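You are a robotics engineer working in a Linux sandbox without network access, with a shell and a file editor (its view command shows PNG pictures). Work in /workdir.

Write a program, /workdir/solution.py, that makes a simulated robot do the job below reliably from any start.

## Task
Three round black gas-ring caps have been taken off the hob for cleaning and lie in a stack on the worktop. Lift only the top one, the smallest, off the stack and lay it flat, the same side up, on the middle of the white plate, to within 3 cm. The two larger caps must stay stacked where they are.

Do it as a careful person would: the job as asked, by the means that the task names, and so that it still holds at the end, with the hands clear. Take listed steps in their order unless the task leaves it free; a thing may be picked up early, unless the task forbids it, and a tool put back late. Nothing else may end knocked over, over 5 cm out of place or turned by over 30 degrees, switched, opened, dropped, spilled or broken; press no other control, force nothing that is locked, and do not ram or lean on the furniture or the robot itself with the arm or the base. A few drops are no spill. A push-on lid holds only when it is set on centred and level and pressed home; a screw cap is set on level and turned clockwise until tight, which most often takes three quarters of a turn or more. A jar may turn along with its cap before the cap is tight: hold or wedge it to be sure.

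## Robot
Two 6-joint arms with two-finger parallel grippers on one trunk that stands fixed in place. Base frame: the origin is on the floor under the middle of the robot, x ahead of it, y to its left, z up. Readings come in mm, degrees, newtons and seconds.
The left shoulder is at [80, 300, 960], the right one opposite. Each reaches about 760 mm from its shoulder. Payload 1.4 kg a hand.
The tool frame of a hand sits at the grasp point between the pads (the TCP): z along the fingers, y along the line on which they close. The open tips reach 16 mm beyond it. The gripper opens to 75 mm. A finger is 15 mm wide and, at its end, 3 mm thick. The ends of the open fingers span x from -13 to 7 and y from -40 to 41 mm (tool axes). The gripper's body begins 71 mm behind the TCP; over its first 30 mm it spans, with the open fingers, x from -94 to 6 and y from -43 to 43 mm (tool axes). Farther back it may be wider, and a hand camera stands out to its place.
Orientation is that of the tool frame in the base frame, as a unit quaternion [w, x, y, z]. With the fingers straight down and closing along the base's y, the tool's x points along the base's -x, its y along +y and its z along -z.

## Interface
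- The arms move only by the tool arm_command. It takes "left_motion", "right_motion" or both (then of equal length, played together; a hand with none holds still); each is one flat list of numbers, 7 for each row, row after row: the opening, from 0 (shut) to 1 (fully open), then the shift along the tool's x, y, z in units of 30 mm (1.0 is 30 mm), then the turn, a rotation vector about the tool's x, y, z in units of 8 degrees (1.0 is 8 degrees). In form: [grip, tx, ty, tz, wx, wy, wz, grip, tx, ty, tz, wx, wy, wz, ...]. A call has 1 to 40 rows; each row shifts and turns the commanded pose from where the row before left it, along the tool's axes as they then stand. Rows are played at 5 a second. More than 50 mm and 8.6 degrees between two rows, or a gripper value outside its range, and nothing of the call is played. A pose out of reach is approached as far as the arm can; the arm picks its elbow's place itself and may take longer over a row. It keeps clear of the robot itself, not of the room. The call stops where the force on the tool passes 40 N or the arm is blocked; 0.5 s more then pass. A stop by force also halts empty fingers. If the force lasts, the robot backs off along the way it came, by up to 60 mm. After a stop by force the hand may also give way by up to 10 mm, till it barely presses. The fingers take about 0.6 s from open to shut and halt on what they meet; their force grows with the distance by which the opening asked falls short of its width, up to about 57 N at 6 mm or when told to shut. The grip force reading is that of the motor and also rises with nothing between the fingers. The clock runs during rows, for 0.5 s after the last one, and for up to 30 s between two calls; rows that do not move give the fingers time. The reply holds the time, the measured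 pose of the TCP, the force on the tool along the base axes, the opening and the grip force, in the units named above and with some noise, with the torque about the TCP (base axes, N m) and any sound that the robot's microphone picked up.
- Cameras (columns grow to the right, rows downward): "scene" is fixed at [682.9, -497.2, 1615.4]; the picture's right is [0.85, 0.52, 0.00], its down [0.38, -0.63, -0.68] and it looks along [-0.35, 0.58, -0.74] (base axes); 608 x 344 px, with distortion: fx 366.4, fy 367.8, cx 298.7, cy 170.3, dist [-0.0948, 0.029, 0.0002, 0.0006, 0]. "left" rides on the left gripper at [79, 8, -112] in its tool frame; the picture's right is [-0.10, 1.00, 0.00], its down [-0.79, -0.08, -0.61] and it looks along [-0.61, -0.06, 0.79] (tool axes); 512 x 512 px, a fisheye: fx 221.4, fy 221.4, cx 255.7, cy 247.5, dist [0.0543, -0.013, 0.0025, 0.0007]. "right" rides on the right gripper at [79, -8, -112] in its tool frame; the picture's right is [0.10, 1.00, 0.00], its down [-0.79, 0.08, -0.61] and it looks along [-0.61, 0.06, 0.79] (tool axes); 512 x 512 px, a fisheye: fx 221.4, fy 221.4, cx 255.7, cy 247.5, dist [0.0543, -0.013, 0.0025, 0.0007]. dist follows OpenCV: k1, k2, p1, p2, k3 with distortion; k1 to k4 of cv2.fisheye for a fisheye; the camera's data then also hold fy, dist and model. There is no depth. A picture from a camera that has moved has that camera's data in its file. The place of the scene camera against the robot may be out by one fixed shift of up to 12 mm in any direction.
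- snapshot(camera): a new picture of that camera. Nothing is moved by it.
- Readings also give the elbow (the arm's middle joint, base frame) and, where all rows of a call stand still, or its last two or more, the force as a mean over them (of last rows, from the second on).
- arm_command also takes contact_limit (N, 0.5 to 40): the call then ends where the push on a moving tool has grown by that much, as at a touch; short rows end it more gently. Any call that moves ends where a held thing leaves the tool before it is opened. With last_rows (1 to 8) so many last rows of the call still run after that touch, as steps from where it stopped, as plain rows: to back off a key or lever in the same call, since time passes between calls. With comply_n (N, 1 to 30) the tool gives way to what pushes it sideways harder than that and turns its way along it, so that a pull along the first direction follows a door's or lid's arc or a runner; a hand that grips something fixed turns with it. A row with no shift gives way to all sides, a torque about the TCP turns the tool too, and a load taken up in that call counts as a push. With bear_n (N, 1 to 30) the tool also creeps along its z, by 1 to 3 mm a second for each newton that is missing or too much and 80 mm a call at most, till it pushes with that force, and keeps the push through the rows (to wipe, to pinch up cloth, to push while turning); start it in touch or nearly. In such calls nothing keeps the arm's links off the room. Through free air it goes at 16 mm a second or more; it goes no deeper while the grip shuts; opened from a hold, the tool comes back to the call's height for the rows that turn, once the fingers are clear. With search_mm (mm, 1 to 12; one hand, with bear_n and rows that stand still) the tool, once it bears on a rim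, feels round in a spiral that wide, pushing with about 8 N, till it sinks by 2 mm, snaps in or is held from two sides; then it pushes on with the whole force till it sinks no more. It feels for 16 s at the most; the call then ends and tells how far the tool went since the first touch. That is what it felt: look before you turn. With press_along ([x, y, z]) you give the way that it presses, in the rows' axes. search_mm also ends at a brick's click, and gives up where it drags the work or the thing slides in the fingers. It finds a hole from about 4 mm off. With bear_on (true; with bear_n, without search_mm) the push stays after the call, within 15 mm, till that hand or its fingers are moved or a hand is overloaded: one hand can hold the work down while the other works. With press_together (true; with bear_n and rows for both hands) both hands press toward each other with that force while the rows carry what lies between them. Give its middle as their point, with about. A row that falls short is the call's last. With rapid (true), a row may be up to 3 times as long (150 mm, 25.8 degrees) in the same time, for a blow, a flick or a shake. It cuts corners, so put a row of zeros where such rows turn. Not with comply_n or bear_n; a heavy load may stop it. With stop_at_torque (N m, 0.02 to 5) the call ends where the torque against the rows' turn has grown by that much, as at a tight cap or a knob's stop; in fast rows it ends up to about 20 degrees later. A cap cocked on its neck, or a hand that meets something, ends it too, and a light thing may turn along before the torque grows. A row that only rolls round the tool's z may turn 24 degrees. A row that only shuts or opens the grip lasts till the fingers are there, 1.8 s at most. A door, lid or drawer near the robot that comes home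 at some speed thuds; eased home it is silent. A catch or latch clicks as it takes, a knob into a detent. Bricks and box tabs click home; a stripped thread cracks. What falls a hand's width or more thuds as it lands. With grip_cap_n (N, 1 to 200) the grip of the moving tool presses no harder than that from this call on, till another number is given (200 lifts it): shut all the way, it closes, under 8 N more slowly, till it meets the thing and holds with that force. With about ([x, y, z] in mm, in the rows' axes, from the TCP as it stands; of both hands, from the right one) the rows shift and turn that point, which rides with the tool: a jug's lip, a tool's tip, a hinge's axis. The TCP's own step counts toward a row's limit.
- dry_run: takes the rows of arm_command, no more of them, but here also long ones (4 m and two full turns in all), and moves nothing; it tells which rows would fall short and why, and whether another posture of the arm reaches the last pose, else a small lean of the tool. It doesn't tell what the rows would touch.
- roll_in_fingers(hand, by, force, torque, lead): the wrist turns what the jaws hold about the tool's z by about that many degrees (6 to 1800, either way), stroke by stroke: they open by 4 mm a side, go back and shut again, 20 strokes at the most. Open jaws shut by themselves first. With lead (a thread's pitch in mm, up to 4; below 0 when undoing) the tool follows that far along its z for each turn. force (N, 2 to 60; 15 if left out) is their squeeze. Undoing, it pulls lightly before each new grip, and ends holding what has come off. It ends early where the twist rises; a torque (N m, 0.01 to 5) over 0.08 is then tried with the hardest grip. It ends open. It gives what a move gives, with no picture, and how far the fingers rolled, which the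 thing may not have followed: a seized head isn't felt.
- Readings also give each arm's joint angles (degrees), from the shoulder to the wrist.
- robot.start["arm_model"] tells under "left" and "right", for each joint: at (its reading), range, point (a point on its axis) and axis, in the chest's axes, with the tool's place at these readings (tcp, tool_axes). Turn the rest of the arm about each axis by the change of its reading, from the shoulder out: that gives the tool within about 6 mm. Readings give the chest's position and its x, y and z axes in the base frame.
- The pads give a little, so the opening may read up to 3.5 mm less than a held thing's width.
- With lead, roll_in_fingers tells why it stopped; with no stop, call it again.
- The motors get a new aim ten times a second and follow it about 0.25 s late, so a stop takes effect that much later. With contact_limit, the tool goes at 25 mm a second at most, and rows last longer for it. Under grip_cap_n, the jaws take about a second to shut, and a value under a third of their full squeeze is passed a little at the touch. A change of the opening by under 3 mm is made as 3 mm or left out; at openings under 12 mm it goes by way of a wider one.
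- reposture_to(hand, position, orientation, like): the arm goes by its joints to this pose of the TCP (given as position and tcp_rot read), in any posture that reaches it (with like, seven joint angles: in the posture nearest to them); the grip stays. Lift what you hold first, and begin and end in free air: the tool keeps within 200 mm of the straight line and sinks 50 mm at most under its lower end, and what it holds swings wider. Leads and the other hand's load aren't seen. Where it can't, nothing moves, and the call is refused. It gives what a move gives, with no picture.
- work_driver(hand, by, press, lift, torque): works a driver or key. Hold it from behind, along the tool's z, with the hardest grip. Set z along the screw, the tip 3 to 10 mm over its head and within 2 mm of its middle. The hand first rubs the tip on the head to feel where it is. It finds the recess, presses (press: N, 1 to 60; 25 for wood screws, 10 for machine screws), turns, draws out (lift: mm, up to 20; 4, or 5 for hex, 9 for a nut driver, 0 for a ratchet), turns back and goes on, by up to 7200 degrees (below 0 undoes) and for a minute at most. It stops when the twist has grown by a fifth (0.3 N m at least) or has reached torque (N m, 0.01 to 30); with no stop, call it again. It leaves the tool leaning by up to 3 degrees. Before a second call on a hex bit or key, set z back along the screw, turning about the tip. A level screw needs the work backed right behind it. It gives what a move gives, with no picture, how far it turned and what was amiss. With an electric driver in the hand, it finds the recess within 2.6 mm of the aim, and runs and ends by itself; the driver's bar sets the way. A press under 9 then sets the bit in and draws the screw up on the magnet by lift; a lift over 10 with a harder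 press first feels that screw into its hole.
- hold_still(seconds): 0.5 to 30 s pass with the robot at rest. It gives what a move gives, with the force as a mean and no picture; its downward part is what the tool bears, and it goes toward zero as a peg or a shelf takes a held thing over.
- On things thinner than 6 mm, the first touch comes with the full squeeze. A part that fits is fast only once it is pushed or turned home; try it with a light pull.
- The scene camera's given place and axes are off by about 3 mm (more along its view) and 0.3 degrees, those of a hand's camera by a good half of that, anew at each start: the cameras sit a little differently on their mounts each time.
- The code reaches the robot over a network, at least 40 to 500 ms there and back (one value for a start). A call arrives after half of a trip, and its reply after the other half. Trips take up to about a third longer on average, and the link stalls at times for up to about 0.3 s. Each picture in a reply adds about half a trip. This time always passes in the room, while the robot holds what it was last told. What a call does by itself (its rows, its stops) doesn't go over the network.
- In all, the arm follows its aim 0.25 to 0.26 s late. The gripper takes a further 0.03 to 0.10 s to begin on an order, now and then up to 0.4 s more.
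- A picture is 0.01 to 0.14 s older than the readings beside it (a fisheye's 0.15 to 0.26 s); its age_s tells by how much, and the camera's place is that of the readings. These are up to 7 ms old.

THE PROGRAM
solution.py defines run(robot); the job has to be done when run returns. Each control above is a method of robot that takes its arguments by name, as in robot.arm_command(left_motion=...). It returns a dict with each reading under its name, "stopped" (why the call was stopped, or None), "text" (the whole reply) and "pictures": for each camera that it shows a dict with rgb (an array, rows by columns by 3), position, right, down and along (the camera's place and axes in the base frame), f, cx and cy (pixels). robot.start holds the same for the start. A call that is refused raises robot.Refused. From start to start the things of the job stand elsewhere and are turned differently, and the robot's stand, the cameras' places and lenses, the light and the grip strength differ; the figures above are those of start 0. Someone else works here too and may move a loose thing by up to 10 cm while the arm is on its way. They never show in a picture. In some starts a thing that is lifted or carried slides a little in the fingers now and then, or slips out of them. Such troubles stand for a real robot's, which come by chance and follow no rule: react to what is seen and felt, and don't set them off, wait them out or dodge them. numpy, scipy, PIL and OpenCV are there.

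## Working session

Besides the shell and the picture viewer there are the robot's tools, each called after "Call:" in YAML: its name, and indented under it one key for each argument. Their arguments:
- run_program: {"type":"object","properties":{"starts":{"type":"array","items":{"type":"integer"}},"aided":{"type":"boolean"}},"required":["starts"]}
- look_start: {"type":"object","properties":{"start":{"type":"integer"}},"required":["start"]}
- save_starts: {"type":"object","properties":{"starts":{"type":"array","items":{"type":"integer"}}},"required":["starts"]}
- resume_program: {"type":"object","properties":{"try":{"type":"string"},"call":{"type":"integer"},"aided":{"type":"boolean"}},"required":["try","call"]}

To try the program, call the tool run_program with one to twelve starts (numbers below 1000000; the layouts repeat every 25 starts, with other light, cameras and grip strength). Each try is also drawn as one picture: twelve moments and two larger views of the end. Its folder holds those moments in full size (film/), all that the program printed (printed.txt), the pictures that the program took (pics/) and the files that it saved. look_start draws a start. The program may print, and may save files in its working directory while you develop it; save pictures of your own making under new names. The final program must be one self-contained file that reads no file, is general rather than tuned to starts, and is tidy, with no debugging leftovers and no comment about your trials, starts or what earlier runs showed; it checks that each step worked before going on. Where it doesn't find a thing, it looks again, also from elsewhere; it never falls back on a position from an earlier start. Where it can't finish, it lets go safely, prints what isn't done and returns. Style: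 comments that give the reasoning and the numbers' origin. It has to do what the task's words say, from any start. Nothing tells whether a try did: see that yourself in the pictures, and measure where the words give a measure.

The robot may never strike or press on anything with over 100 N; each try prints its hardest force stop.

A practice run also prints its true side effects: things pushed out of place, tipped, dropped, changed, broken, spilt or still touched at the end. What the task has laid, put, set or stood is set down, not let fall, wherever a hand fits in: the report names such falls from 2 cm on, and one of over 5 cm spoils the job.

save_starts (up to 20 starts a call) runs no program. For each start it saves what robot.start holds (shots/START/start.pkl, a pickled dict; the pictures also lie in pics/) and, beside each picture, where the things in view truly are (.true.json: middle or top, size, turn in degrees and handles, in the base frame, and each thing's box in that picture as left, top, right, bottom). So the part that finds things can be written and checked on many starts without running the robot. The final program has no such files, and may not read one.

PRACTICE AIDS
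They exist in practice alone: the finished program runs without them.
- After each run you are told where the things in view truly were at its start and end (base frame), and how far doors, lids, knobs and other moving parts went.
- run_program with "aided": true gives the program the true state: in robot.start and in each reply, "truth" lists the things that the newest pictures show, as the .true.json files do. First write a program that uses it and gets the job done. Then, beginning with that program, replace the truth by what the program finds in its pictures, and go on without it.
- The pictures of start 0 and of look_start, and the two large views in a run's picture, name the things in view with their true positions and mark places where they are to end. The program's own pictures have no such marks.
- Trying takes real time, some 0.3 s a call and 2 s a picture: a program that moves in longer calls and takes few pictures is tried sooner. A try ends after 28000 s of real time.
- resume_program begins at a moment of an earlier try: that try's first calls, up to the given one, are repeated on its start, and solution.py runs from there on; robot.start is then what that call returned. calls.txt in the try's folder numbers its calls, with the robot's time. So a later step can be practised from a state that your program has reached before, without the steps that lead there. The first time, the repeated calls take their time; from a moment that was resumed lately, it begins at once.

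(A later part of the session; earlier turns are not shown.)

```bash
cd /workdir && ls -la . parts dev runs && cat parts/10_geom.py parts/20_view.py
```

```text
.:
total 56
drwxr-xr-x  8 agent agent  4096 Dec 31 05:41 .
drwxr-xr-x 22 root  root   4096 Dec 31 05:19 ..
drwxr-xr-x  2 agent agent  4096 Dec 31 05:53 dev
drwxr-xr-x  2 agent agent  4096 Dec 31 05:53 parts
drwxr-xr-x  2 agent agent  4096 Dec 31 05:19 pics
drwxr-xr-x 15 agent agent  4096 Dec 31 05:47 runs
drwxr-xr-x 62 agent agent  4096 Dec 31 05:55 shots
-rw-r--r--  1 agent agent 20704 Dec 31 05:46 solution.py
drwxr-xr-x  3 agent agent  4096 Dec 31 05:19 start0

dev:
total 16736
drwxr-xr-x 2 agent agent    4096 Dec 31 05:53 .
drwxr-xr-x 8 agent agent    4096 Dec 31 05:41 ..
-rw-r--r-- 1 agent agent   16232 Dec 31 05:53 S.py
-rw-r--r-- 1 agent agent    2041 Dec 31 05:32 base.py
-rw-r--r-- 1 agent agent     928 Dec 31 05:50 creep.py
-rw-r--r-- 1 agent agent     747 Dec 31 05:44 crop.py
-rw-r--r-- 1 agent agent    2276 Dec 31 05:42 exp3.py
-rw-r--r-- 1 agent agent    2278 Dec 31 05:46 exp4.py
-rw-r--r-- 1 agent agent    3239 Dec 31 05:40 fing.py
-rw-r--r-- 1 agent agent    1471 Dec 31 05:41 fit1.py
-rw-r--r-- 1 agent agent     490 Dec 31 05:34 jerr.py
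-rw-r--r-- 1 agent agent    1495 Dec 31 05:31 kin.py
-rw-r--r-- 1 agent agent     843 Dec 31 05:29 list.py
-rw-r--r-- 1 agent agent 3376298 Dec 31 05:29 m0.png
-rw-r--r-- 1 agent agent 3252233 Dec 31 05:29 m18.png
-rw-r--r-- 1 agent agent 3302917 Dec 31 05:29 m27.png
-rw-r--r-- 1 agent agent 3254607 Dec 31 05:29 m9.png
-rw-r--r-- 1 agent agent     293 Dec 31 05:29 mont.py
-rw-r--r-- 1 agent agent    1272 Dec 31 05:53 scene_test.py
-rw-r--r-- 1 agent agent     474 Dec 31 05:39 show.py
-rw-r--r-- 1 agent agent    1029 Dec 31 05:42 trace.py
-rw-r--r-- 1 agent agent 1028689 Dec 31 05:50 v.png
-rw-r--r-- 1 agent agent 2819467 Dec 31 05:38 v2.png
-rw-r--r-- 1 agent agent    1586 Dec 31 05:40 vis0.py

parts:
total 44
drwxr-xr-x 2 agent agent 4096 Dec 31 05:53 .
drwxr-xr-x 8 agent agent 4096 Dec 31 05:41 ..
-rw-r--r-- 1 agent agent 5043 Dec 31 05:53 10_geom.py
-rw-r--r-- 1 agent agent 4514 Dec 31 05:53 20_view.py
-rw-r--r-- 1 agent agent 6675 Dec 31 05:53 30_fit.py
-rw-r--r-- 1 agent agent 8783 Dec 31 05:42 50_arm.py

runs:
total 60
drwxr-xr-x 15 agent agent 4096 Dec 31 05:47 .
drwxr-xr-x  8 agent agent 4096 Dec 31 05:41 ..
drwxr-xr-x  4 agent agent 4096 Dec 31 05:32 003_start0
drwxr-xr-x  4 agent agent 4096 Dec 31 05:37 004_start0
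drwxr-xr-x  4 agent agent 4096 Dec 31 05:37 004_start19
drwxr-xr-x  4 agent agent 4096 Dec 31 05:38 004_start3
drwxr-xr-x  4 agent agent 4096 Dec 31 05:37 004_start4
drwxr-xr-x  4 agent agent 4096 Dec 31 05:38 004_start5
drwxr-xr-x  4 agent agent 4096 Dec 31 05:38 004_start8
drwxr-xr-x  4 agent agent 4096 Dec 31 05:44 005_start0
drwxr-xr-x  4 agent agent 4096 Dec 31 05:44 005_start3
drwxr-xr-x  4 agent agent 4096 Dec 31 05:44 005_start4
drwxr-xr-x  4 agent agent 4096 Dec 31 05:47 006_start0
drwxr-xr-x  4 agent agent 4096 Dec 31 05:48 006_start3
drwxr-xr-x  4 agent agent 4096 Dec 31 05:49 006_start4
"""Lift the smallest burner cap off its stack and lay it on the middle of the plate.

The scene camera tells roughly where things are. The cap's rim is under 4 mm high,
while the arm's readings are out by a centimetre and several degrees, so the hand is
steered by its own camera: the outline of a round thing of known size gives both its
place and true level. The last millimetres are felt. The cap is carried low, and if
it gets away it is found and taken up again from where it lies.

Lengths are in mm and angles in degrees, in the base frame, unless said otherwise.
"""
import copy
from collections import namedtuple

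import cv2
import numpy as np
from scipy import ndimage
from scipy.spatial.transform import Rotation

# ---------------------------------------------------------------- the things

UP = np.array([0.0, 0.0, 1.0])
WORKTOP_Z = 900.0          # standard height; each hand zeroes itself on what it sees
SMALL_R, MEDIUM_R, LARGE_R, CAP_H = 23.5, 31.5, 42.5, 5.5
PLATE_R, PLATE_H = 100.0, 20.0
PLATE_DISH = ([0.0, 62.0, PLATE_R], [6.2, 6.2, PLATE_H])   # inside: radii, heights

# A round thing: rings of (radius, height) for each convex part, the circle that stands
# for it in a coarse search, and whether it is darker than what lies round it.
Shape = namedtuple("Shape", "parts radius height dark")
# Where a thing is: the middle of its underside, its axis, the share of its outline seen.
Pose = namedtuple("Pose", "foot normal match")


def cap_rings(radius, base=0.0):
    """A cap has an upright rim, a rounded edge and a low dome."""
    return [(radius, base), (radius, base + 2.6), (radius - 1.2, base + 3.8),
            (0.6 * radius, base + 4.9), (0.1 * radius, base + CAP_H)]


CAP = Shape([cap_rings(SMALL_R)], SMALL_R, 2.0, True)
TWO_CAPS = Shape([cap_rings(LARGE_R), cap_rings(MEDIUM_R, CAP_H)], LARGE_R, 2.0, True)
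THREE_CAPS = Shape(TWO_CAPS.parts + [cap_rings(SMALL_R, 2 * CAP_H)], LARGE_R, 2.0, True)
PLATE = Shape([[(PLATE_R, PLATE_H - 1.5), (PLATE_R - 1.0, PLATE_H)]], PLATE_R, PLATE_H, False)

# ---------------------------------------------------------------- the gripper

FULL_OPENING = 75.0
# Midway between the fingers' lowest corners when the hand leans outward (tool frame).
TIP = np.array([6.0, 0.0, 16.0])
# A finger's outline as its camera sees it: tool x, distance outside the opening, tool z.
FINGER = np.array([[6, 15.2, -30], [6, 7.35, -11], [6, 2.7, 15],
                   [6, 0.3, 15], [-7.3, 0.3, 15], [-30, 0.3, -15.5]])
FINGER_SAMPLES = (10, 14, 3, 6, 14)


class Setback(Exception):
    """A step did not work; the job goes on from a new look."""


class Hopeless(Exception):
    """The job can't be finished."""


# ---------------------------------------------------------------- geometry

def unit(v):
    return v / np.maximum(np.linalg.norm(v, axis=-1, keepdims=True), 1e-9)


def turn(rotvec):
    return Rotation.from_rotvec(rotvec).as_matrix()


def turn_between(a, b):
    """The least rotation from the unit vector a to b (or to each of many b)."""
    axis = np.cross(a, b)
    return turn(unit(axis) * np.arctan2(np.linalg.norm(axis, axis=-1), b @ a)[..., None])


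def tilt_of(normal):
    return np.degrees(np.arccos(np.clip(normal[2], -1, 1)))


def flat_distance(a, b):
    return np.linalg.norm((a - b)[..., :2], axis=-1)


def over(point, height=0.0):
    """The place at this height above the worktop, straight over or under a point."""
    return np.array([point[0], point[1], WORKTOP_Z + height])


def circle(count):
    angles = np.linspace(0, 2 * np.pi, count, endpoint=False)
    return np.c_[np.cos(angles), np.sin(angles), np.zeros(count)]


def grid(middle, reach_x, reach_y, step):
    x, y = np.meshgrid(np.arange(-reach_x, reach_x + 1e-6, step),
                       np.arange(-reach_y, reach_y + 1e-6, step), indexing="ij")
    return over(middle) + np.stack([x, y, np.zeros_like(x)], -1)


def tool_axes(heading, lean):
    """Fingers leaning from straight down toward the heading, their two tips level."""
    return Rotation.from_euler("ZY", [heading, 180 - lean], degrees=True).as_matrix()


def stack_height(radius):
    """Top of the two larger caps at a distance from their middle."""
    return CAP_H * (1.0 * (radius <= LARGE_R) + (radius <= MEDIUM_R))


def plate_height(radius):
    return np.interp(radius, *PLATE_DISH, right=0.0)


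def resting_table(height_at):
    """Height and outward tilt of the small cap by its distance from a round thing's
    middle: it settles at the tilt that brings its own middle lowest."""
    distances = np.arange(0.0, PLATE_R + SMALL_R + 3)
    tilts = np.radians(sorted(range(-30, 41), key=abs))[:, None]
    disc = SMALL_R * np.vstack([circle(16), np.outer(np.linspace(-1, 1, 48), [1, 0, 0])])
    radii = np.hypot(distances[:, None, None] + disc[:, 0] * np.cos(tilts), disc[:, 1])
    heights = (height_at(radii) + disc[:, 0] * np.sin(tilts)).max(axis=2)
    return heights.min(axis=1), tilts[heights.argmin(axis=1), 0]


ON_STACK, ON_PLATE = resting_table(stack_height), resting_table(plate_height)


# ---------------------------------------------------------------- pictures

# The worktop is browner than caps and plate in sun and shade alike, so a step in
# log(red / blue) counts for this many times a step in log(brightness).
WARMTH_WEIGHT = 2.0


class View:
    """A picture with its camera model and a mask of the pixels that show the room."""

    def __init__(self, picture):
        self.position = np.array(picture["position"], float)
        self.axes = np.array([picture[k] for k in ("right", "down", "along")], float).T
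        self.focal = np.array([picture["f"], picture.get("fy", picture["f"])])
        self.centre = np.array([picture["cx"], picture["cy"]])
        self.dist = np.r_[picture.get("dist", []), np.zeros(5)]
        self.fisheye = picture.get("model") == "fisheye"
        rgb = cv2.GaussianBlur(np.asarray(picture["rgb"], np.float32), (0, 0), 0.6) + 10
        self.grey = rgb.mean(axis=2)
        self.warmth = WARMTH_WEIGHT * cv2.GaussianBlur(np.log(rgb[..., 0] / rgb[..., 2]), (0, 0), 0.7)
        self.tone = np.log(cv2.GaussianBlur(self.grey, (0, 0), 1.0))
        self.free = np.ones(self.grey.shape, np.uint8)
        if self.fisheye:               # black outside the lens's circle
            rows, cols = np.indices(self.grey.shape)
            self.free[np.hypot(cols - self.centre[0], rows - self.centre[1]) > 0.49 * cols.max()] = 0

    def project(self, points):
        x, y, z = np.moveaxis((points - self.position) @ self.axes, -1, 0)
        k = self.dist
        if self.fisheye:
            r = np.maximum(np.hypot(x, y), 1e-9)
            t = np.arctan2(r, z)
            s = t * (1 + t**2 * (k[0] + t**2 * (k[1] + t**2 * (k[2] + t**2 * k[3])))) / r
            u, v = s * x, s * y
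        else:
            x, y = x / np.maximum(z, 1.0), y / np.maximum(z, 1.0)
            r2 = np.minimum(x * x + y * y, 2.0)    # the polynomial folds back far outside
            s = 1 + r2 * (k[0] + r2 * (k[1] + r2 * k[4]))
            u = s * x + 2 * k[2] * x * y + k[3] * (r2 + 2 * x * x)
            v = s * y + 2 * k[3] * x * y + k[2] * (r2 + 2 * y * y)
        return np.stack([u, v], -1) * self.focal + self.centre

    def sees(self, pixels):
        return sample(self.free, pixels, order=0, mode="constant") > 0

    def cover(self, points, margin):
        """Mask of the pixels behind a convex body, widened by a margin in pixels."""
        mask = np.zeros_like(self.free)
        hull = cv2.convexHull(np.clip(self.project(points), -1e4, 1e4).round().astype(np.int32))
        cv2.fillConvexPoly(mask, hull, 1)
        return cv2.dilate(mask, np.ones((2 * margin + 1, 2 * margin + 1), np.uint8))

    def without(self, points, margin):
        """The same view, blind to a convex body."""
        other = copy.copy(self)
        other.free = self.free & ~self.cover(points, margin)
        return other


def sample(image, pixels, order=1, mode="nearest"):
    return ndimage.map_coordinates(image, [pixels[..., 1], pixels[..., 0]], order=order, mode=mode)


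def outward(view, points, tangents):
    """Pixels of outline points and the outline's outward normals in the picture."""
    pixels = view.project(points)
    along = unit(view.project(points + tangents) - pixels)
    return pixels, np.stack([-along[..., 1], along[..., 0]], -1)


def edge_offsets(view, pixels, normals, spread, dark):
    """For each outline point: how many pixels farther out the edge lies, how clear it
    is (0 to 1) and whether that place is in sight. It is sought within about spread."""
    span = np.ceil(3 * spread + 3)
    steps = np.arange(-span, span + 0.1, 0.5)
    lines = pixels[:, None] + normals[:, None] * steps[:, None]
    # Averaging along the outline wipes out the worktop's speckle.
    grey = ndimage.uniform_filter1d(sample(view.grey, lines), 5, axis=0)
    warmth = ndimage.uniform_filter1d(sample(view.warmth, lines), 5, axis=0)
    rise = np.gradient(grey, 0.5, axis=1) / ndimage.uniform_filter1d(grey, 13, axis=1)
    edge = np.maximum((rise if dark else -rise) + np.gradient(warmth, 0.5, axis=1), 0)
    likely = edge * np.exp(-0.5 * (steps / spread) ** 2)
    best = steps[likely.argmax(axis=1)]
    peak = edge**2 * np.exp(-0.5 * ((steps - best[:, None]) / 1.2) ** 2) + 1e-12
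    offsets = (peak * steps).sum(axis=1) / peak.sum(axis=1)
    strength = likely.max(axis=1) ** 2
    seen = view.sees(pixels) & view.sees(pixels + normals * offsets[:, None])
    return offsets, seen * strength / (strength + 0.05**2), seen    # 5 % a pixel: half clear
```

```bash
cd /workdir && cat parts/30_fit.py parts/50_arm.py dev/trace.py
```

```text
# ---------------------------------------------------------------- finding round things

def body_points(rings, foot, normal):
    points = np.vstack([radius * circle(72) + height * UP for radius, height in rings])
    return foot + points @ turn_between(UP, normal).T


def silhouette(view, rings, foot, normal):
    """Points, about two pixels apart, and tangents round one convex part."""
    body = body_points(rings, foot, normal)
    # A fisheye bends the outline, but it is convex in a pinhole view aimed at the thing.
    rays = unit(body - view.position)
    rays = rays @ turn_between(UP, unit(rays.mean(axis=0)))
    flat = 1e3 * rays[:, :2] / np.maximum(rays[:, 2:], 0.05)
    hull = cv2.convexHull(flat.astype(np.float32), clockwise=True, returnPoints=False)[:, 0]
    loop = body[np.r_[hull, hull[0]]]
    run = np.r_[0, np.cumsum(np.linalg.norm(np.diff(view.project(loop), axis=0), axis=1))]
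    at = np.linspace(0, run[-1], int(np.clip(run[-1] / 2, 40, 200)), endpoint=False)
    points = np.stack([np.interp(at, run, c) for c in loop.T], -1)
    return points, unit(np.roll(points, -1, 0) - np.roll(points, 1, 0))


def outline(view, shape, foot, normal):
    """Points and tangents of a shape's outer outline: what no other part lies behind."""
    loops = [silhouette(view, rings, foot, normal) for rings in shape.parts]
    pixels = [view.project(points).astype(np.float32) for points, _ in loops]
    keep = [np.array([all(cv2.pointPolygonTest(other, pixel, True) < -0.5
                          for other in pixels if other is not own) for pixel in own.tolist()])
            for own in pixels]
    return [np.vstack([loop[i][k] for loop, k in zip(loops, keep)]) for i in (0, 1)]


def fit_shape(view, shape, foot, normal, doubt):
    """Pull a shape's outline onto the picture's edges, from coarse to fine.

    doubt tells how far the guess may be out: sideways, in height, and in tilt.
    """
    def pose(state):                   # the tilt is kept as a slope in per cent
        return state[:3], unit(np.r_[state[3:], 100.0])

    sideways, height, tilt = doubt
    state = guess = np.r_[foot, 100 * normal[:2] / normal[2]]
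    prior = np.diag(1 / np.array([50, 50, height, 1.75 * tilt, 1.75 * tilt]) ** 2)
    widest = np.clip(0.6 * sideways * view.focal[0] / np.linalg.norm(foot - view.position), 1.5, 14)
    for spread in [*np.geomspace(widest, 1, int(3 + 3 * np.log(widest))), 1]:
        foot, normal = pose(state)
        points, tangents = outline(view, shape, foot, normal)
        if len(points) < 20:
            return Pose(foot, normal, 0.0)
        pixels, normals = outward(view, points, tangents)
        offsets, clear, seen = edge_offsets(view, pixels, normals, spread, shape.dark)
        slopes = np.zeros((len(points), 5))
        for i, step in enumerate(0.1 * np.eye(5)):
            new_foot, new_normal = pose(state + step)
            moved = new_foot + (points - foot) @ turn_between(normal, new_normal).T
            slopes[:, i] = ((view.project(moved) - pixels) * normals).sum(axis=1) / 0.1
        change = np.zeros(5)
        for _ in range(4):             # least squares that discounts stray edges
            miss = offsets - slopes @ change
            weights = clear / (1 + (miss / (0.6 * spread)) ** 2) / (3 * spread**2)
            change = np.linalg.solve(slopes.T @ (slopes * weights[:, None]) + prior,
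                                     slopes.T @ (weights * offsets) + prior @ (guess - state))
        state = state + change
    # Up to 40 % of the outline may be hidden without counting against the match.
    match = (clear * (np.abs(miss) < 1.0)).sum() / max(seen.sum(), 0.6 * len(seen))
    return Pose(*pose(state), match)


def rim_points(shape, feet, normals, scale, count=32):
    """A shape's circle, scaled, at each of many poses."""
    ring = scale * shape.radius * circle(count) + shape.height * UP
    return feet[:, None] + np.einsum("nij,kj->nki", turn_between(UP, normals), ring)


def step_outward(view, inner, outer, dark):
    """How much (-1 to 1) pairs of pixels look like a thing and the ground round it."""
    tone = sample(view.tone, outer) - sample(view.tone, inner)
    warmth = sample(view.warmth, outer) - sample(view.warmth, inner)
    return np.tanh(((tone if dark else -tone) + warmth) / 0.25) * (view.sees(inner) & view.sees(outer))


def best_places(scores, count):
    """Flat indices of the highest peaks of a map of scores."""
    peaks = np.flatnonzero((scores == ndimage.maximum_filter(scores, 5)) & (scores > 0.25))
    return peaks[np.argsort(-scores.ravel()[peaks])][:count]


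def looks_right(view, shape, pose):
    """Caps and plate are plain inside, and darker or lighter than the ground round them."""
    def tones(scales):
        pixels = np.array([view.project(rim_points(shape, pose.foot[None], pose.normal[None], s, 48)[0])
                           for s in scales])
        return sample(view.tone, pixels), view.sees(pixels)

    (inside, seen), (around, seen_around) = tones([0.2, 0.4, 0.6, 0.8]), tones([1.25, 1.45])
    if seen.mean() < 0.4 or seen_around.mean() < 0.25:
        return False
    lighter = np.median(inside[seen]) - np.percentile(around[seen_around], 65 if shape.dark else 25)
    rough = np.percentile(np.abs(inside - np.roll(inside, 2, axis=1))[seen], 70)
    looks_right.last = (lighter, rough, seen.mean()) #DEV
    return (lighter < -0.12 and rough < 0.08) if shape.dark else (lighter > 0.1 and rough < 0.04)


def find_shape(view, shape, places, doubt, normals=None, tries=4):
    """The best fit of a shape among a grid of places, or None if none is convincing."""
    feet = places.reshape(-1, 3)
    normals = np.tile(UP, (len(feet), 1)) if normals is None else normals.reshape(-1, 3)
    # Doubt about the camera's height and tilt is doubt about the thing's size.
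    slack = min(0.3, 5 / shape.radius + 0.04 * doubt[2] + doubt[1] / max(view.position[2] - WORKTOP_Z, 1))
    inner, outer = (view.project(rim_points(shape, feet, normals, 1 + s)) for s in (-slack, slack))
    scores = step_outward(view, inner, outer, shape.dark).mean(axis=1)
    tones = sample(view.tone, inner)
    scores -= 2 * np.median(np.abs(tones - np.roll(tones, 1, axis=1)), axis=1)
    doubt = (slack * shape.radius, *doubt[1:])
    fits = [fit_shape(view, shape, feet[i], normals[i], doubt)
            for i in best_places(scores.reshape(places.shape[:-1]), tries)]
    find_shape.last = [(p, looks_right(view, shape, p), getattr(looks_right, "last", None)) for p in fits] #DEV
    fits = [pose for pose in fits if pose.match > 0.5 and looks_right(view, shape, pose)]
    return max(fits, key=lambda pose: pose.match, default=None)


# ---------------------------------------------------------------- arms

JOINTS = [0, 1, 3, 4, 5, 6]            # the third of the seven readings is no joint


class Arm:
    """One arm. Poses are (point between the fingertips, true tool axes)."""

    def __init__(self, robot, side):
        self.robot, self.side = robot, side
        model = robot.start["arm_model"][side]
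        chest_axes = np.array(robot.start["chest axes"], float)
        chest = np.array(robot.start["chest position"], float)
        self.home = np.array(model["at"], float)[JOINTS]
        self.limits = np.array(model["range"], float)[JOINTS]
        self.pivots = chest + np.array(model["point"])[JOINTS] @ chest_axes
        self.shafts = unit(np.array(model["axis"])[JOINTS] @ chest_axes)
        self.home_axes = Rotation.from_matrix((np.array(model["tool_axes"]) @ chest_axes).T).as_matrix()
        self.home_tip = chest + np.array(model["tcp"]) @ chest_axes + self.home_axes @ TIP
        self.base = self.pivots[0]

        self.twist = np.eye(3)         # from the tool axes as read to the true ones
        self.read(robot.start)
        self.aim = (self.tip, self.read_axes)
        self.grip = 1.0
        friction = np.array([0.2, 0.55, 0.6, 0.35, 0.2, 0.3])
        self.lead = np.array([-friction, friction])

        view = View(robot.start["pictures"][side])
        self.camera_axes = self.axes.T @ view.axes
        self.camera_given = self.axes.T @ (view.position - self.tip) + TIP
        self.camera_place = self.camera_given
        self.finger_views = []
        self.calibrate(robot.start["pictures"][side])

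    def read(self, reply):
        w, x, y, z = reply[self.side + "_tcp_rot"]
        self.read_axes = Rotation.from_quat([x, y, z, w]).as_matrix()
        self.tip = np.array(reply[self.side + "_position"], float) + self.read_axes @ TIP
        self.width = float(reply[self.side + "_gripper_width"])

    @property
    def axes(self):
        return self.read_axes @ self.twist

    def forward(self, angles):
        """Tip, tool axes and Jacobian (per radian) at these joint angles."""
        rot, shift, shafts, pivots = np.eye(3), np.zeros(3), [], []
        turns = turn(self.shafts * np.radians(angles - self.home)[:, None])
        for shaft, pivot, joint in zip(self.shafts, self.pivots, turns):
            shafts.append(rot @ shaft)
            pivots.append(rot @ pivot + shift)
            shift, rot = shift + rot @ (pivot - joint @ pivot), rot @ joint
        tip = rot @ self.home_tip + shift
        return tip, rot @ self.home_axes, np.c_[np.cross(shafts, tip - np.array(pivots)), shafts].T

    def angles_for(self, tip, axes, seed=None):
        """Joint angles for a pose, or None if it is out of reach."""
        angles = self.home if seed is None else seed
        for _ in range(40):
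            at, rot, jacobian = self.forward(angles)
            miss = np.r_[tip - at, Rotation.from_matrix(axes @ self.twist.T @ rot.T).as_rotvec()]
            if np.abs(miss * [1, 1, 1, 300, 300, 300]).max() < 0.01:
                return angles
            step = np.degrees(np.linalg.lstsq(jacobian, miss, rcond=None)[0])
            angles = np.clip(angles + step * min(1, 15 / np.abs(step).max()), *self.limits.T)
        return None

    def facing(self, point, lean):
        """Tool axes leaning outward from the shoulder, with the fingertips level."""
        heading = np.arctan2(point[1] - self.base[1], point[0] - self.base[0])
        return turn(heading * UP) @ turn([0, -np.radians(lean), 0]) @ np.diag([-1.0, 1.0, -1.0])

    def send(self, poses, **options):
        """Play poses (as the motors read them), one row each. False if cut short."""
        rows = []
        for tip, axes in poses:
            last_tip, last_axes = self.aim
            shift = last_axes.T @ ((tip - axes @ TIP) - (last_tip - last_axes @ TIP))
            spin = Rotation.from_matrix(last_axes.T @ axes).as_rotvec(degrees=True)
            rows += [self.grip, *(shift / 30), *(spin / 8)]
            self.aim = (tip, axes)
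        reply = self.robot.arm_command(**{self.side + "_motion": [float(v) for v in rows]}, **options)
        self.read(reply)
        if reply["stopped"] or "out of reach" in reply["text"]:
            self.aim = (self.tip, self.read_axes)
            return False
        return True

    def move(self, tip, axes, step=12.0):
        """Go straight to a pose, easing in and out; step is the longest row in mm."""
        spin = Rotation.from_matrix(axes @ self.axes.T).as_rotvec()
        length = max(np.linalg.norm(tip - self.tip) / step, np.degrees(np.linalg.norm(spin)) / 4.5)
        count = int(np.clip(np.ceil(1.6 * length), 2, 38))
        path = [None]
        for share in 0.5 - 0.5 * np.cos(np.linspace(0, np.pi, count + 1)):
            path.append(self.angles_for(self.tip + share * (tip - self.tip),
                                        turn(share * spin) @ self.axes, path[-1]))
        path = np.array(path[1:])
        # Each joint is led by its friction in the way that it goes next.
        ahead = path[np.minimum(np.arange(count) + 3, count)] - path[np.maximum(np.arange(count) - 3, 0)]
        drive = np.clip(ahead / 0.12, -1, 1)
        middle, half = self.lead.mean(axis=0), (self.lead[1] - self.lead[0]) / 2
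        led = path[1:] + middle + half * drive
        done = self.send([self.forward(q)[:2] for q in [*led, led[-1], path[-1] + middle + 0.3 * half * drive[-1]]])
        short = path[-1] - self.angles_for(self.tip, self.axes, path[-1])
        for j in np.flatnonzero((np.abs(drive[-1]) == 1) & done):
            way = int(drive[-1, j] > 0)
            self.lead[way, j] += 0.6 * np.clip(short[j], -0.5, 0.5)
        trace("move", tip, "err", self.tip - tip, "dq", path[-1] - path[0], "short", short, "lead", self.lead[:, 1:4].ravel())
        return done

    def set_opening(self, width, **options):
        self.grip = width / 75.0
        self.send([self.aim] * 3, **options)

    # -- the hand's camera

    def calibrate(self, picture):
        """Find where the camera truly sits by the outline of the open fingers."""
        view = View(picture)
        view.axes = self.camera_axes
        self.finger_views.append((view, self.width))
        for spread in (4, 3, 2, 1.5, 1):
            weight, pull = np.eye(3) / 4, (self.camera_given - self.camera_place) / 4
            for view, width in self.finger_views:
                view.position = self.camera_place
                points, tangents = finger_outline(width)
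                pixels, normals = outward(view, points, tangents)
                offsets, sure, _ = edge_offsets(view, pixels, normals, spread, dark=True)
                slopes = np.array([10 * ((view.project(points - d) - pixels) * normals).sum(axis=1)
                                   for d in 0.1 * np.eye(3)]).T
                sure = sure / (1 + (2 * offsets / spread) ** 2)
                weight += slopes.T @ (slopes * sure[:, None])
                pull += slopes.T @ (sure * offsets)
            self.camera_place = self.camera_place + np.linalg.solve(weight, pull)

    def look(self, calibrate=False):
        picture = self.robot.snapshot(camera=self.side)["pictures"][self.side]
        if calibrate:
            self.calibrate(picture)
        view = View(picture)
        view.position, view.axes = self.camera_place, self.camera_axes
        for corners in gripper_blocks(self.width):
            hull = cv2.convexHull(np.round(view.project(corners)).astype(np.int32))
            cv2.fillConvexPoly(view.free, hull, 0)
            cv2.polylines(view.free, [hull], True, 0, 5)
        view.position = self.tip + self.axes @ (self.camera_place - TIP)
        view.axes = self.axes @ self.camera_axes
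        return view

    def level(self, normal, point):
        """Take a seen normal for true up; gives the seen point in the levelled frame."""
        fix = turn_between(normal, UP)
        self.twist = self.read_axes.T @ fix @ self.axes
        return self.tip + fix @ (point - self.tip)


def finger_outline(width):
    points, tangents = [], []
    for side in (1, -1):
        corners = (FINGER + [0, width / 2, 0]) * [1, side, 1]
        for a, b, count in zip(corners, corners[1:], FINGER_SAMPLES):
            points += [a + (b - a) * (i + 0.5) / count for i in range(count)]
            tangents += [side * unit(b - a)] * count
    return np.array(points), np.array(tangents)


def gripper_blocks(width):
    """Corners of convex blocks that cover the gripper in its own camera's picture."""
    finger = np.vstack([FINGER, [[6, 27, -47], [-60, 0, -45]]]) + [0, width / 2, 0]
    body = np.array([[x, y, z] for x, z in ((6, -47), (-60, -42), (-20, -200)) for y in (-66, 66)], float)
    return finger, finger * [1, -1, 1], body



import pickle as _pk
np.set_printoptions(suppress=True, linewidth=250, precision=2)
_LOG, _TXT = [], []
def trace(*a):
    _TXT.append("[%d] " % (len(_LOG) - 1) + " ".join("%.2f" % x if isinstance(x, float) else str(x) for x in a))
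class _Spy:
    def __init__(s, robot):
        s._r = robot; s.start = robot.start; s.Refused = robot.Refused; s.last_truth = {}
        s._note("start", {}, robot.start)
    def _note(s, name, kw, r):
        _LOG.append(dict(name=name, kw=kw, r=r))
        for t in r.get("truth", []): s.last_truth[t["name"]] = t
        if r.get("stopped"): trace("STOPPED", r["stopped"])
        for k in r:
            if "sound" in k or "reach" in k or "heard" in k: trace("NOTE", k, r[k])
    def __getattr__(s, name):
        def call(**kw):
            r = getattr(s._r, name)(**kw); s._note(name, kw, r); return r
        return call
_run = run
def run(robot):
    try: _run(_Spy(robot))
    finally:
        _pk.dump(_LOG, open("log.pkl", "wb")); open("trace.txt", "w").write("\n".join(_TXT) + "\n")
```

```bash
cd /workdir && cat dev/exp3.py; echo ------; cat dev/exp4.py; echo ------; cat dev/scene_test.py; echo ------; cat dev/creep.py; echo -----; cat dev/crop.py; ls shots/0 shots/0/pics; cat shots/0/pics/*scene.true.json; nproc
```

```text
def run(robot):
    T=lambda n: np.array(robot.last_truth[n]['centre'])
    c=T('large burner cap'); pl=T('side plate')
    arms=[Arm(robot,s) for s in ('left','right')]
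    need=lambda a:max(flat_distance(c,a.base),flat_distance(pl,a.base))
    a=min(arms,key=need)
    lean=float(np.clip(np.interp(need(a),[500,550,600,645],[22,32,42,50]),25,50))
    trace(a.side,need(a),lean,a.camera_given-a.camera_place)
    a.move(a.tip+[-10,0,90],a.axes,30)
    c[2]=900; u=unit((c-a.base)*[1,1,0])
    a.move(c+[0,0,90]-50*u,a.facing(c,lean),30)
    v=a.look(True); c=T('large burner cap'); c[2]=900
    f,n,m=max((fit_shape(v,STACK,c+[dx,dy,0],UP,True,(8,8,6,4,3,2,1.5,1),3) for dx in (-20,0,20) for dy in (-20,0,20)),key=lambda x:x[2])
    f=a.level(n,f)
    def see(cal=False,sig=2):
        nonlocal f
        v=a.look(cal)
        f,n,m=fit_shape(v,STACK,f,UP,True,(4,3,2,1.5,1,1),sig)
        f=a.level(n,f);R=a.facing(f,0)
        trace('SEE tip-foot (out,side,up)',(R.T@(a.tip-f))*[-1,1,-1],'roll',np.degrees(a.axes[2,1]),'n',np.degrees(n[:2]),'m',m,'foot',f,'cal',a.camera_given-a.camera_place,'w',a.width,T('small burner cap'),T('medium burner cap'))
    a.set_opening(56)
    for h in (45,24,20):
        a.move(f+h*UP,a.facing(f,lean),8); see(h>22)
    for h in (16,13,12,11,10,9,8,6):
        a.move(f+h*UP,a.facing(f,lean),3); see(sig=.5)
    for h in (11,11):
        a.move(f+h*UP,a.facing(f,lean),3); see(sig=.5)
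    a.set_opening(0); see(sig=.5)
    a.move(f+22*UP,a.facing(f,lean),3); a.look(); trace('w',a.width,robot.last_truth['small burner cap'])
    a.move(f+45*UP,a.facing(f,lean),6); a.look(); trace('w',a.width,robot.last_truth['small burner cap'])
    pl=T('side plate');pl[2]=f[2]
    a.move(pl+45*UP,a.facing(pl,lean),15); v=a.look(); trace('w',a.width,robot.last_truth['small burner cap'])
    p,n,m=fit_shape(v,PLATE,pl,UP,False,(12,12,8,8,6,4,3,2,1.5,1),2)
    trace('plate',p,n,m)
    for h in (25,14,10,8,6,4,2):
        a.move(p+h*UP,a.facing(p,lean),4); v=a.look()
        p,n,m=fit_shape(v,PLATE,p,n,False,(4,3,2,1.5,1),1)
        trace('PLATE',a.tip-p,p,np.degrees(n[:2]),m,'w',a.width,{k:robot.last_truth['small burner cap'].get(k) for k in ('centre','tilt','foot_top_z')})
    a.set_opening(58)
    a.move(p+50*UP,a.facing(p,lean),8);a.look()
------
def run(robot):
    T=lambda n: np.array(robot.last_truth[n]['centre'])
    c=T('large burner cap'); pl=T('side plate')
    arms=[Arm(robot,s) for s in ('left','right')]
    need=lambda a:max(flat_distance(c,a.base),flat_distance(pl,a.base))
    a=min(arms,key=need)
    lean=float(np.clip(np.interp(need(a),[500,550,600,645],[22,32,42,50]),25,50))
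    trace(a.side,need(a),lean,a.camera_given-a.camera_place)
    a.move(a.tip+[-10,0,90],a.axes,30)
    c[2]=900; u=unit((c-a.base)*[1,1,0])
    a.move(c+[0,0,90]-50*u,a.facing(c,lean),30)
    v=a.look(True); c=T('large burner cap'); c[2]=900
    f,n,m=max((fit_shape(v,STACK,c+[dx,dy,0],UP,True,(8,8,6,4,3,2,1.5,1),3) for dx in (-20,0,20) for dy in (-20,0,20)),key=lambda x:x[2])
    f=a.level(n,f)
    def see(cal=False,sig=2):
        nonlocal f
        v=a.look(cal)
        f,n,m=fit_shape(v,STACK,f,UP,True,(4,3,2,1.5,1,1),sig)
        f=a.level(n,f);R=a.facing(f,0)
        trace('SEE tip-foot (out,side,up)',(R.T@(a.tip-f))*[-1,1,-1],'roll',np.degrees(a.axes[2,1]),'n',np.degrees(n[:2]),'m',m,'foot',f,'cal',a.camera_given-a.camera_place,'w',a.width,T('small burner cap'),T('medium burner cap'))
    a.set_opening(56)
    for h in (45,24,20):
        a.move(f+h*UP,a.facing(f,lean),8); see(h>22)
    lead=a.lead.copy()
    def held(tag):
        v=a.look()
        p,n,m=fit_shape(v,LONE_CAP,a.tip-UP,UP,True,(3,2,1.5,1,1),8)
        R=a.axes@turn([0,-np.radians(lean),0]).T
        trace('HELD',tag,_LOG[-2]['r']['time_s'],(R.T@(p-a.tip))*[-1,1,-1],np.degrees((R.T@n)[:2]),m,a.width,_LOG[-2]['r'][a.side+'_grip_force'],robot.last_truth['small burner cap']['tilt'])
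    for force in (15,30,200):
        for h in (16,13,12,11.5):
            a.move(f+h*UP,a.facing(f,lean),3); see(sig=.5); a.lead=lead.copy()
        a.set_opening(0,grip_cap_n=force); a.set_opening(0)
        a.move(f+40*UP,a.facing(f,lean),5)
        sd=np.cross(UP,u)
        for k in range(5):
            g=f+40*UP-sd*(75+25*(k%2))
            if not a.move(g,a.facing(g,lean),4): return
            held(force)
        for h in (40,18):
            a.move(f+h*UP,a.facing(f,lean),8)
        lead=a.lead.copy()
        a.move(f+11*UP,a.facing(f,lean),3);a.lead=lead.copy()
        a.set_opening(58)
        a.move(f+24*UP,a.facing(f,lean),4); see()
------
import sys; sys.path.insert(0,'dev')
import pickle,json,time,glob
from S import *
np.set_printoptions(suppress=True,linewidth=200,precision=2)
ss=sorted(int(p.split('/')[1]) for p in glob.glob('shots/*'))
for name,shape,step in (('large burner cap',THREE_CAPS,5),('side plate',PLATE,6)):
  good=[];bad=[];t0=time.time()
  for s in ss:
    st=pickle.load(open(f'shots/{s}/start.pkl','rb'));T={}
    for k in (s,s%25):
      for c in ('left','right','scene'):
        for t in json.load(open(f'shots/{k}/pics/000_{c}.true.json'))['things']: T[t['name']]=np.array(t['centre'])
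    v=View(st['pictures']['scene'])
    p=find_shape(v,shape,grid([540,0],180,560,step),(0,8,.5),tries=6)
    if p is None or flat_distance(p.foot,T[name])>35: print(s,name,'MISS' if p is None else ('WRONG',p),[(round(q.match,2),np.array(l)) for q,ok,l in find_shape.last if flat_distance(q.foot,T[name])<35])
    else: good+=[(flat_distance(p.foot,T[name]),p.foot[2],p.match,*l) for q,ok,l in find_shape.last if q is p]
    bad+=[(q.match,s,*q.foot[:2],*l) for q,ok,l in find_shape.last if ok and flat_distance(q.foot,T[name])>35]
  print(name,len(good),len(ss),'t',(time.time()-t0)/len(ss));print(np.percentile(good,[0,10,50,90,100],axis=0)*[1,1,1,1,10,1]);print(np.array(sorted(bad)[::-1][:5]))
------
import sys; sys.path.insert(0,'dev'); sys.path.insert(0,'.')
import pickle
from solution import *
class Fake:
    def __init__(s,L): s.L=L;s.start=L[0]['r'];s.i=0
    def snapshot(s,camera): return s.L[s.i]['r']
for run,side,lean,ii in (('005_start0','left',31,(36,38,40)),('005_start3','left',50,(36,)),('006_start3','left',50,(23,25,27)),('005_start4','right',25,(36,38,40,42,44,46,48,52))):
    L=pickle.load(open(f'runs/{run}/log.pkl','rb'));F=Fake(L);a=Arm(F,side)
    for i in (3,6,8): F.i=i;a.read(L[i-1]['r']);a.look(True)
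    for i in ii:
        F.i=i;a.read(L[i-1]['r']);v=a.look();R=a.axes@turn([0,-np.radians(lean),0]).T
        p,n,m=fit_shape(v,LONE_CAP,a.tip-UP,-R[:,2],True,(3,2,1.5,1,1),8)
        d=unit(p-v.position);p2=p-d*((p-a.tip)@R[:,0])/(d@R[:,0])
        print(run,i,L[i-1]['r']['time_s'],(R.T@(p-a.tip))*[-1,1,-1],'z at x=0 %.2f'%(-(p2-a.tip)@R[:,2]),'pitch,roll',np.degrees((R.T@n)[:2]),round(m,2))
-----
import pickle,cv2,numpy as np,sys
# usage: crop.py zoom run:idx,idx ...
z=float(sys.argv[1]);rows=[]
for a in sys.argv[2:]:
    r,ii=a.split(':');L=pickle.load(open(f'runs/{r}/log.pkl','rb'));row=[]
    for i in map(int,ii.split(',')):
        im=list(L[i]['r']['pictures'].values())[0]['rgb'][...,::-1]
        if im.shape[1]==512:
            w,h=int(220/z),int(150/z);im=im[215-h:215+h,256-w:256+w][::-1,::-1]
        im=cv2.resize((255*(im/255.)**0.7).astype(np.uint8),(440,300),interpolation=cv2.INTER_CUBIC)
        cv2.putText(im,f'{r}:{i}',(3,14),0,.5,(0,255,255),1);row.append(im)
    rows.append(np.hstack(row))
W=max(r.shape[1] for r in rows)
cv2.imwrite('dev/v.png',np.vstack([np.pad(r,((0,0),(0,W-r.shape[1]),(0,0))) for r in rows]))
shots/0:
pics
start.pkl

shots/0/pics:
000_left.json
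000_left.png
000_left.true.json
000_right.json
000_right.png
000_right.true.json
000_scene.json
000_scene.png
000_scene.true.json
{"time_s": 0.0, "things": [{"name": "small burner cap", "centre": [470.0, 254.0, 914.0], "size": [47.0, 47.0, 6.0], "yaw": -90.0, "tilt": 0, "foot_top_z": [911.0, 916.0], "box": [367, 137, 384, 149]}, {"name": "side plate", "centre": [472.0, -56.0, 910.0], "size": [200.0, 197.0, 20.0], "yaw": -32.0, "tilt": 0, "foot_top_z": [900.0, 920.0], "box": [278, 187, 366, 260]}, {"name": "oven mode dial", "centre": [337.0, 205.0, 806.0], "handles": [[334.0, 205.0, 806.0]], "moves": "turns", "axis": [1.0, 0.0, 0.0], "pivot": [348.0, 205.0, 806.0], "now": 0.0, "shut_open": [0.0, 270.0]}, {"name": "large burner cap", "centre": [470.0, 254.0, 903.0], "size": [85.0, 85.0, 6.0], "yaw": -90.0, "tilt": 0, "foot_top_z": [900.0, 905.0], "box": [360, 135, 390, 157]}, {"name": "medium burner cap", "centre": [470.0, 254.0, 908.0], "size": [63.0, 63.0, 6.0], "yaw": -90.0, "tilt": 0, "foot_top_z": [905.0, 911.0], "box": [364, 136, 387, 153]}, {"name": "oven temperature dial", "centre": [337.0, -135.0, 806.0], "handles": [[334.0, -135.0, 806.0]], "moves": "turns", "axis": [1.0, 0.0, 0.0], "pivot": [348.0, -135.0, 806.0], "now": 0.0, "shut_open": [0.0, 260.0]}, {"name": "top kitchen unit drawer", "centre": [597.0, -542.0, 778.0], "handles": [[352.0, -542.0, 796.0]], "moves": "slides", "axis": [-1.0, 0.0, 0.0], "now": 0.0, "shut_open": [0.0, 475.0]}, {"name": "front left knob", "centre": [677.0, 155.0, 916.0], "handles": [[677.0, 155.0, 923.0]], "moves": "turns", "axis": [0.0, 0.0, 1.0], "pivot": [677.0, 155.0, 906.0], "now": 0.0, "shut_open": [0.0, 160.0], "box": [429, 189, 446, 205]}, {"name": "whisk", "centre": [645.0, 540.0, 927.0], "size": [289.0, 56.0, 53.0], "yaw":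 86.0, "tilt": 0, "foot_top_z": [900.0, 953.0], "handles": [[641.0, 460.0, 914.0]], "box": [447, 82, 485, 138]}, {"name": "front right knob", "centre": [677.0, -85.0, 916.0], "handles": [[677.0, -85.0, 923.0]], "moves": "turns", "axis": [0.0, 0.0, 1.0], "pivot": [677.0, -85.0, 906.0], "now": 0.0, "shut_open": [0.0, 160.0], "box": [392, 267, 411, 286]}, {"name": "back left knob", "centre": [677.0, 75.0, 916.0], "handles": [[677.0, 75.0, 923.0]], "moves": "turns", "axis": [0.0, 0.0, 1.0], "pivot": [677.0, 75.0, 906.0], "now": 0.0, "shut_open": [0.0, 160.0], "box": [418, 213, 435, 229]}]}2
```

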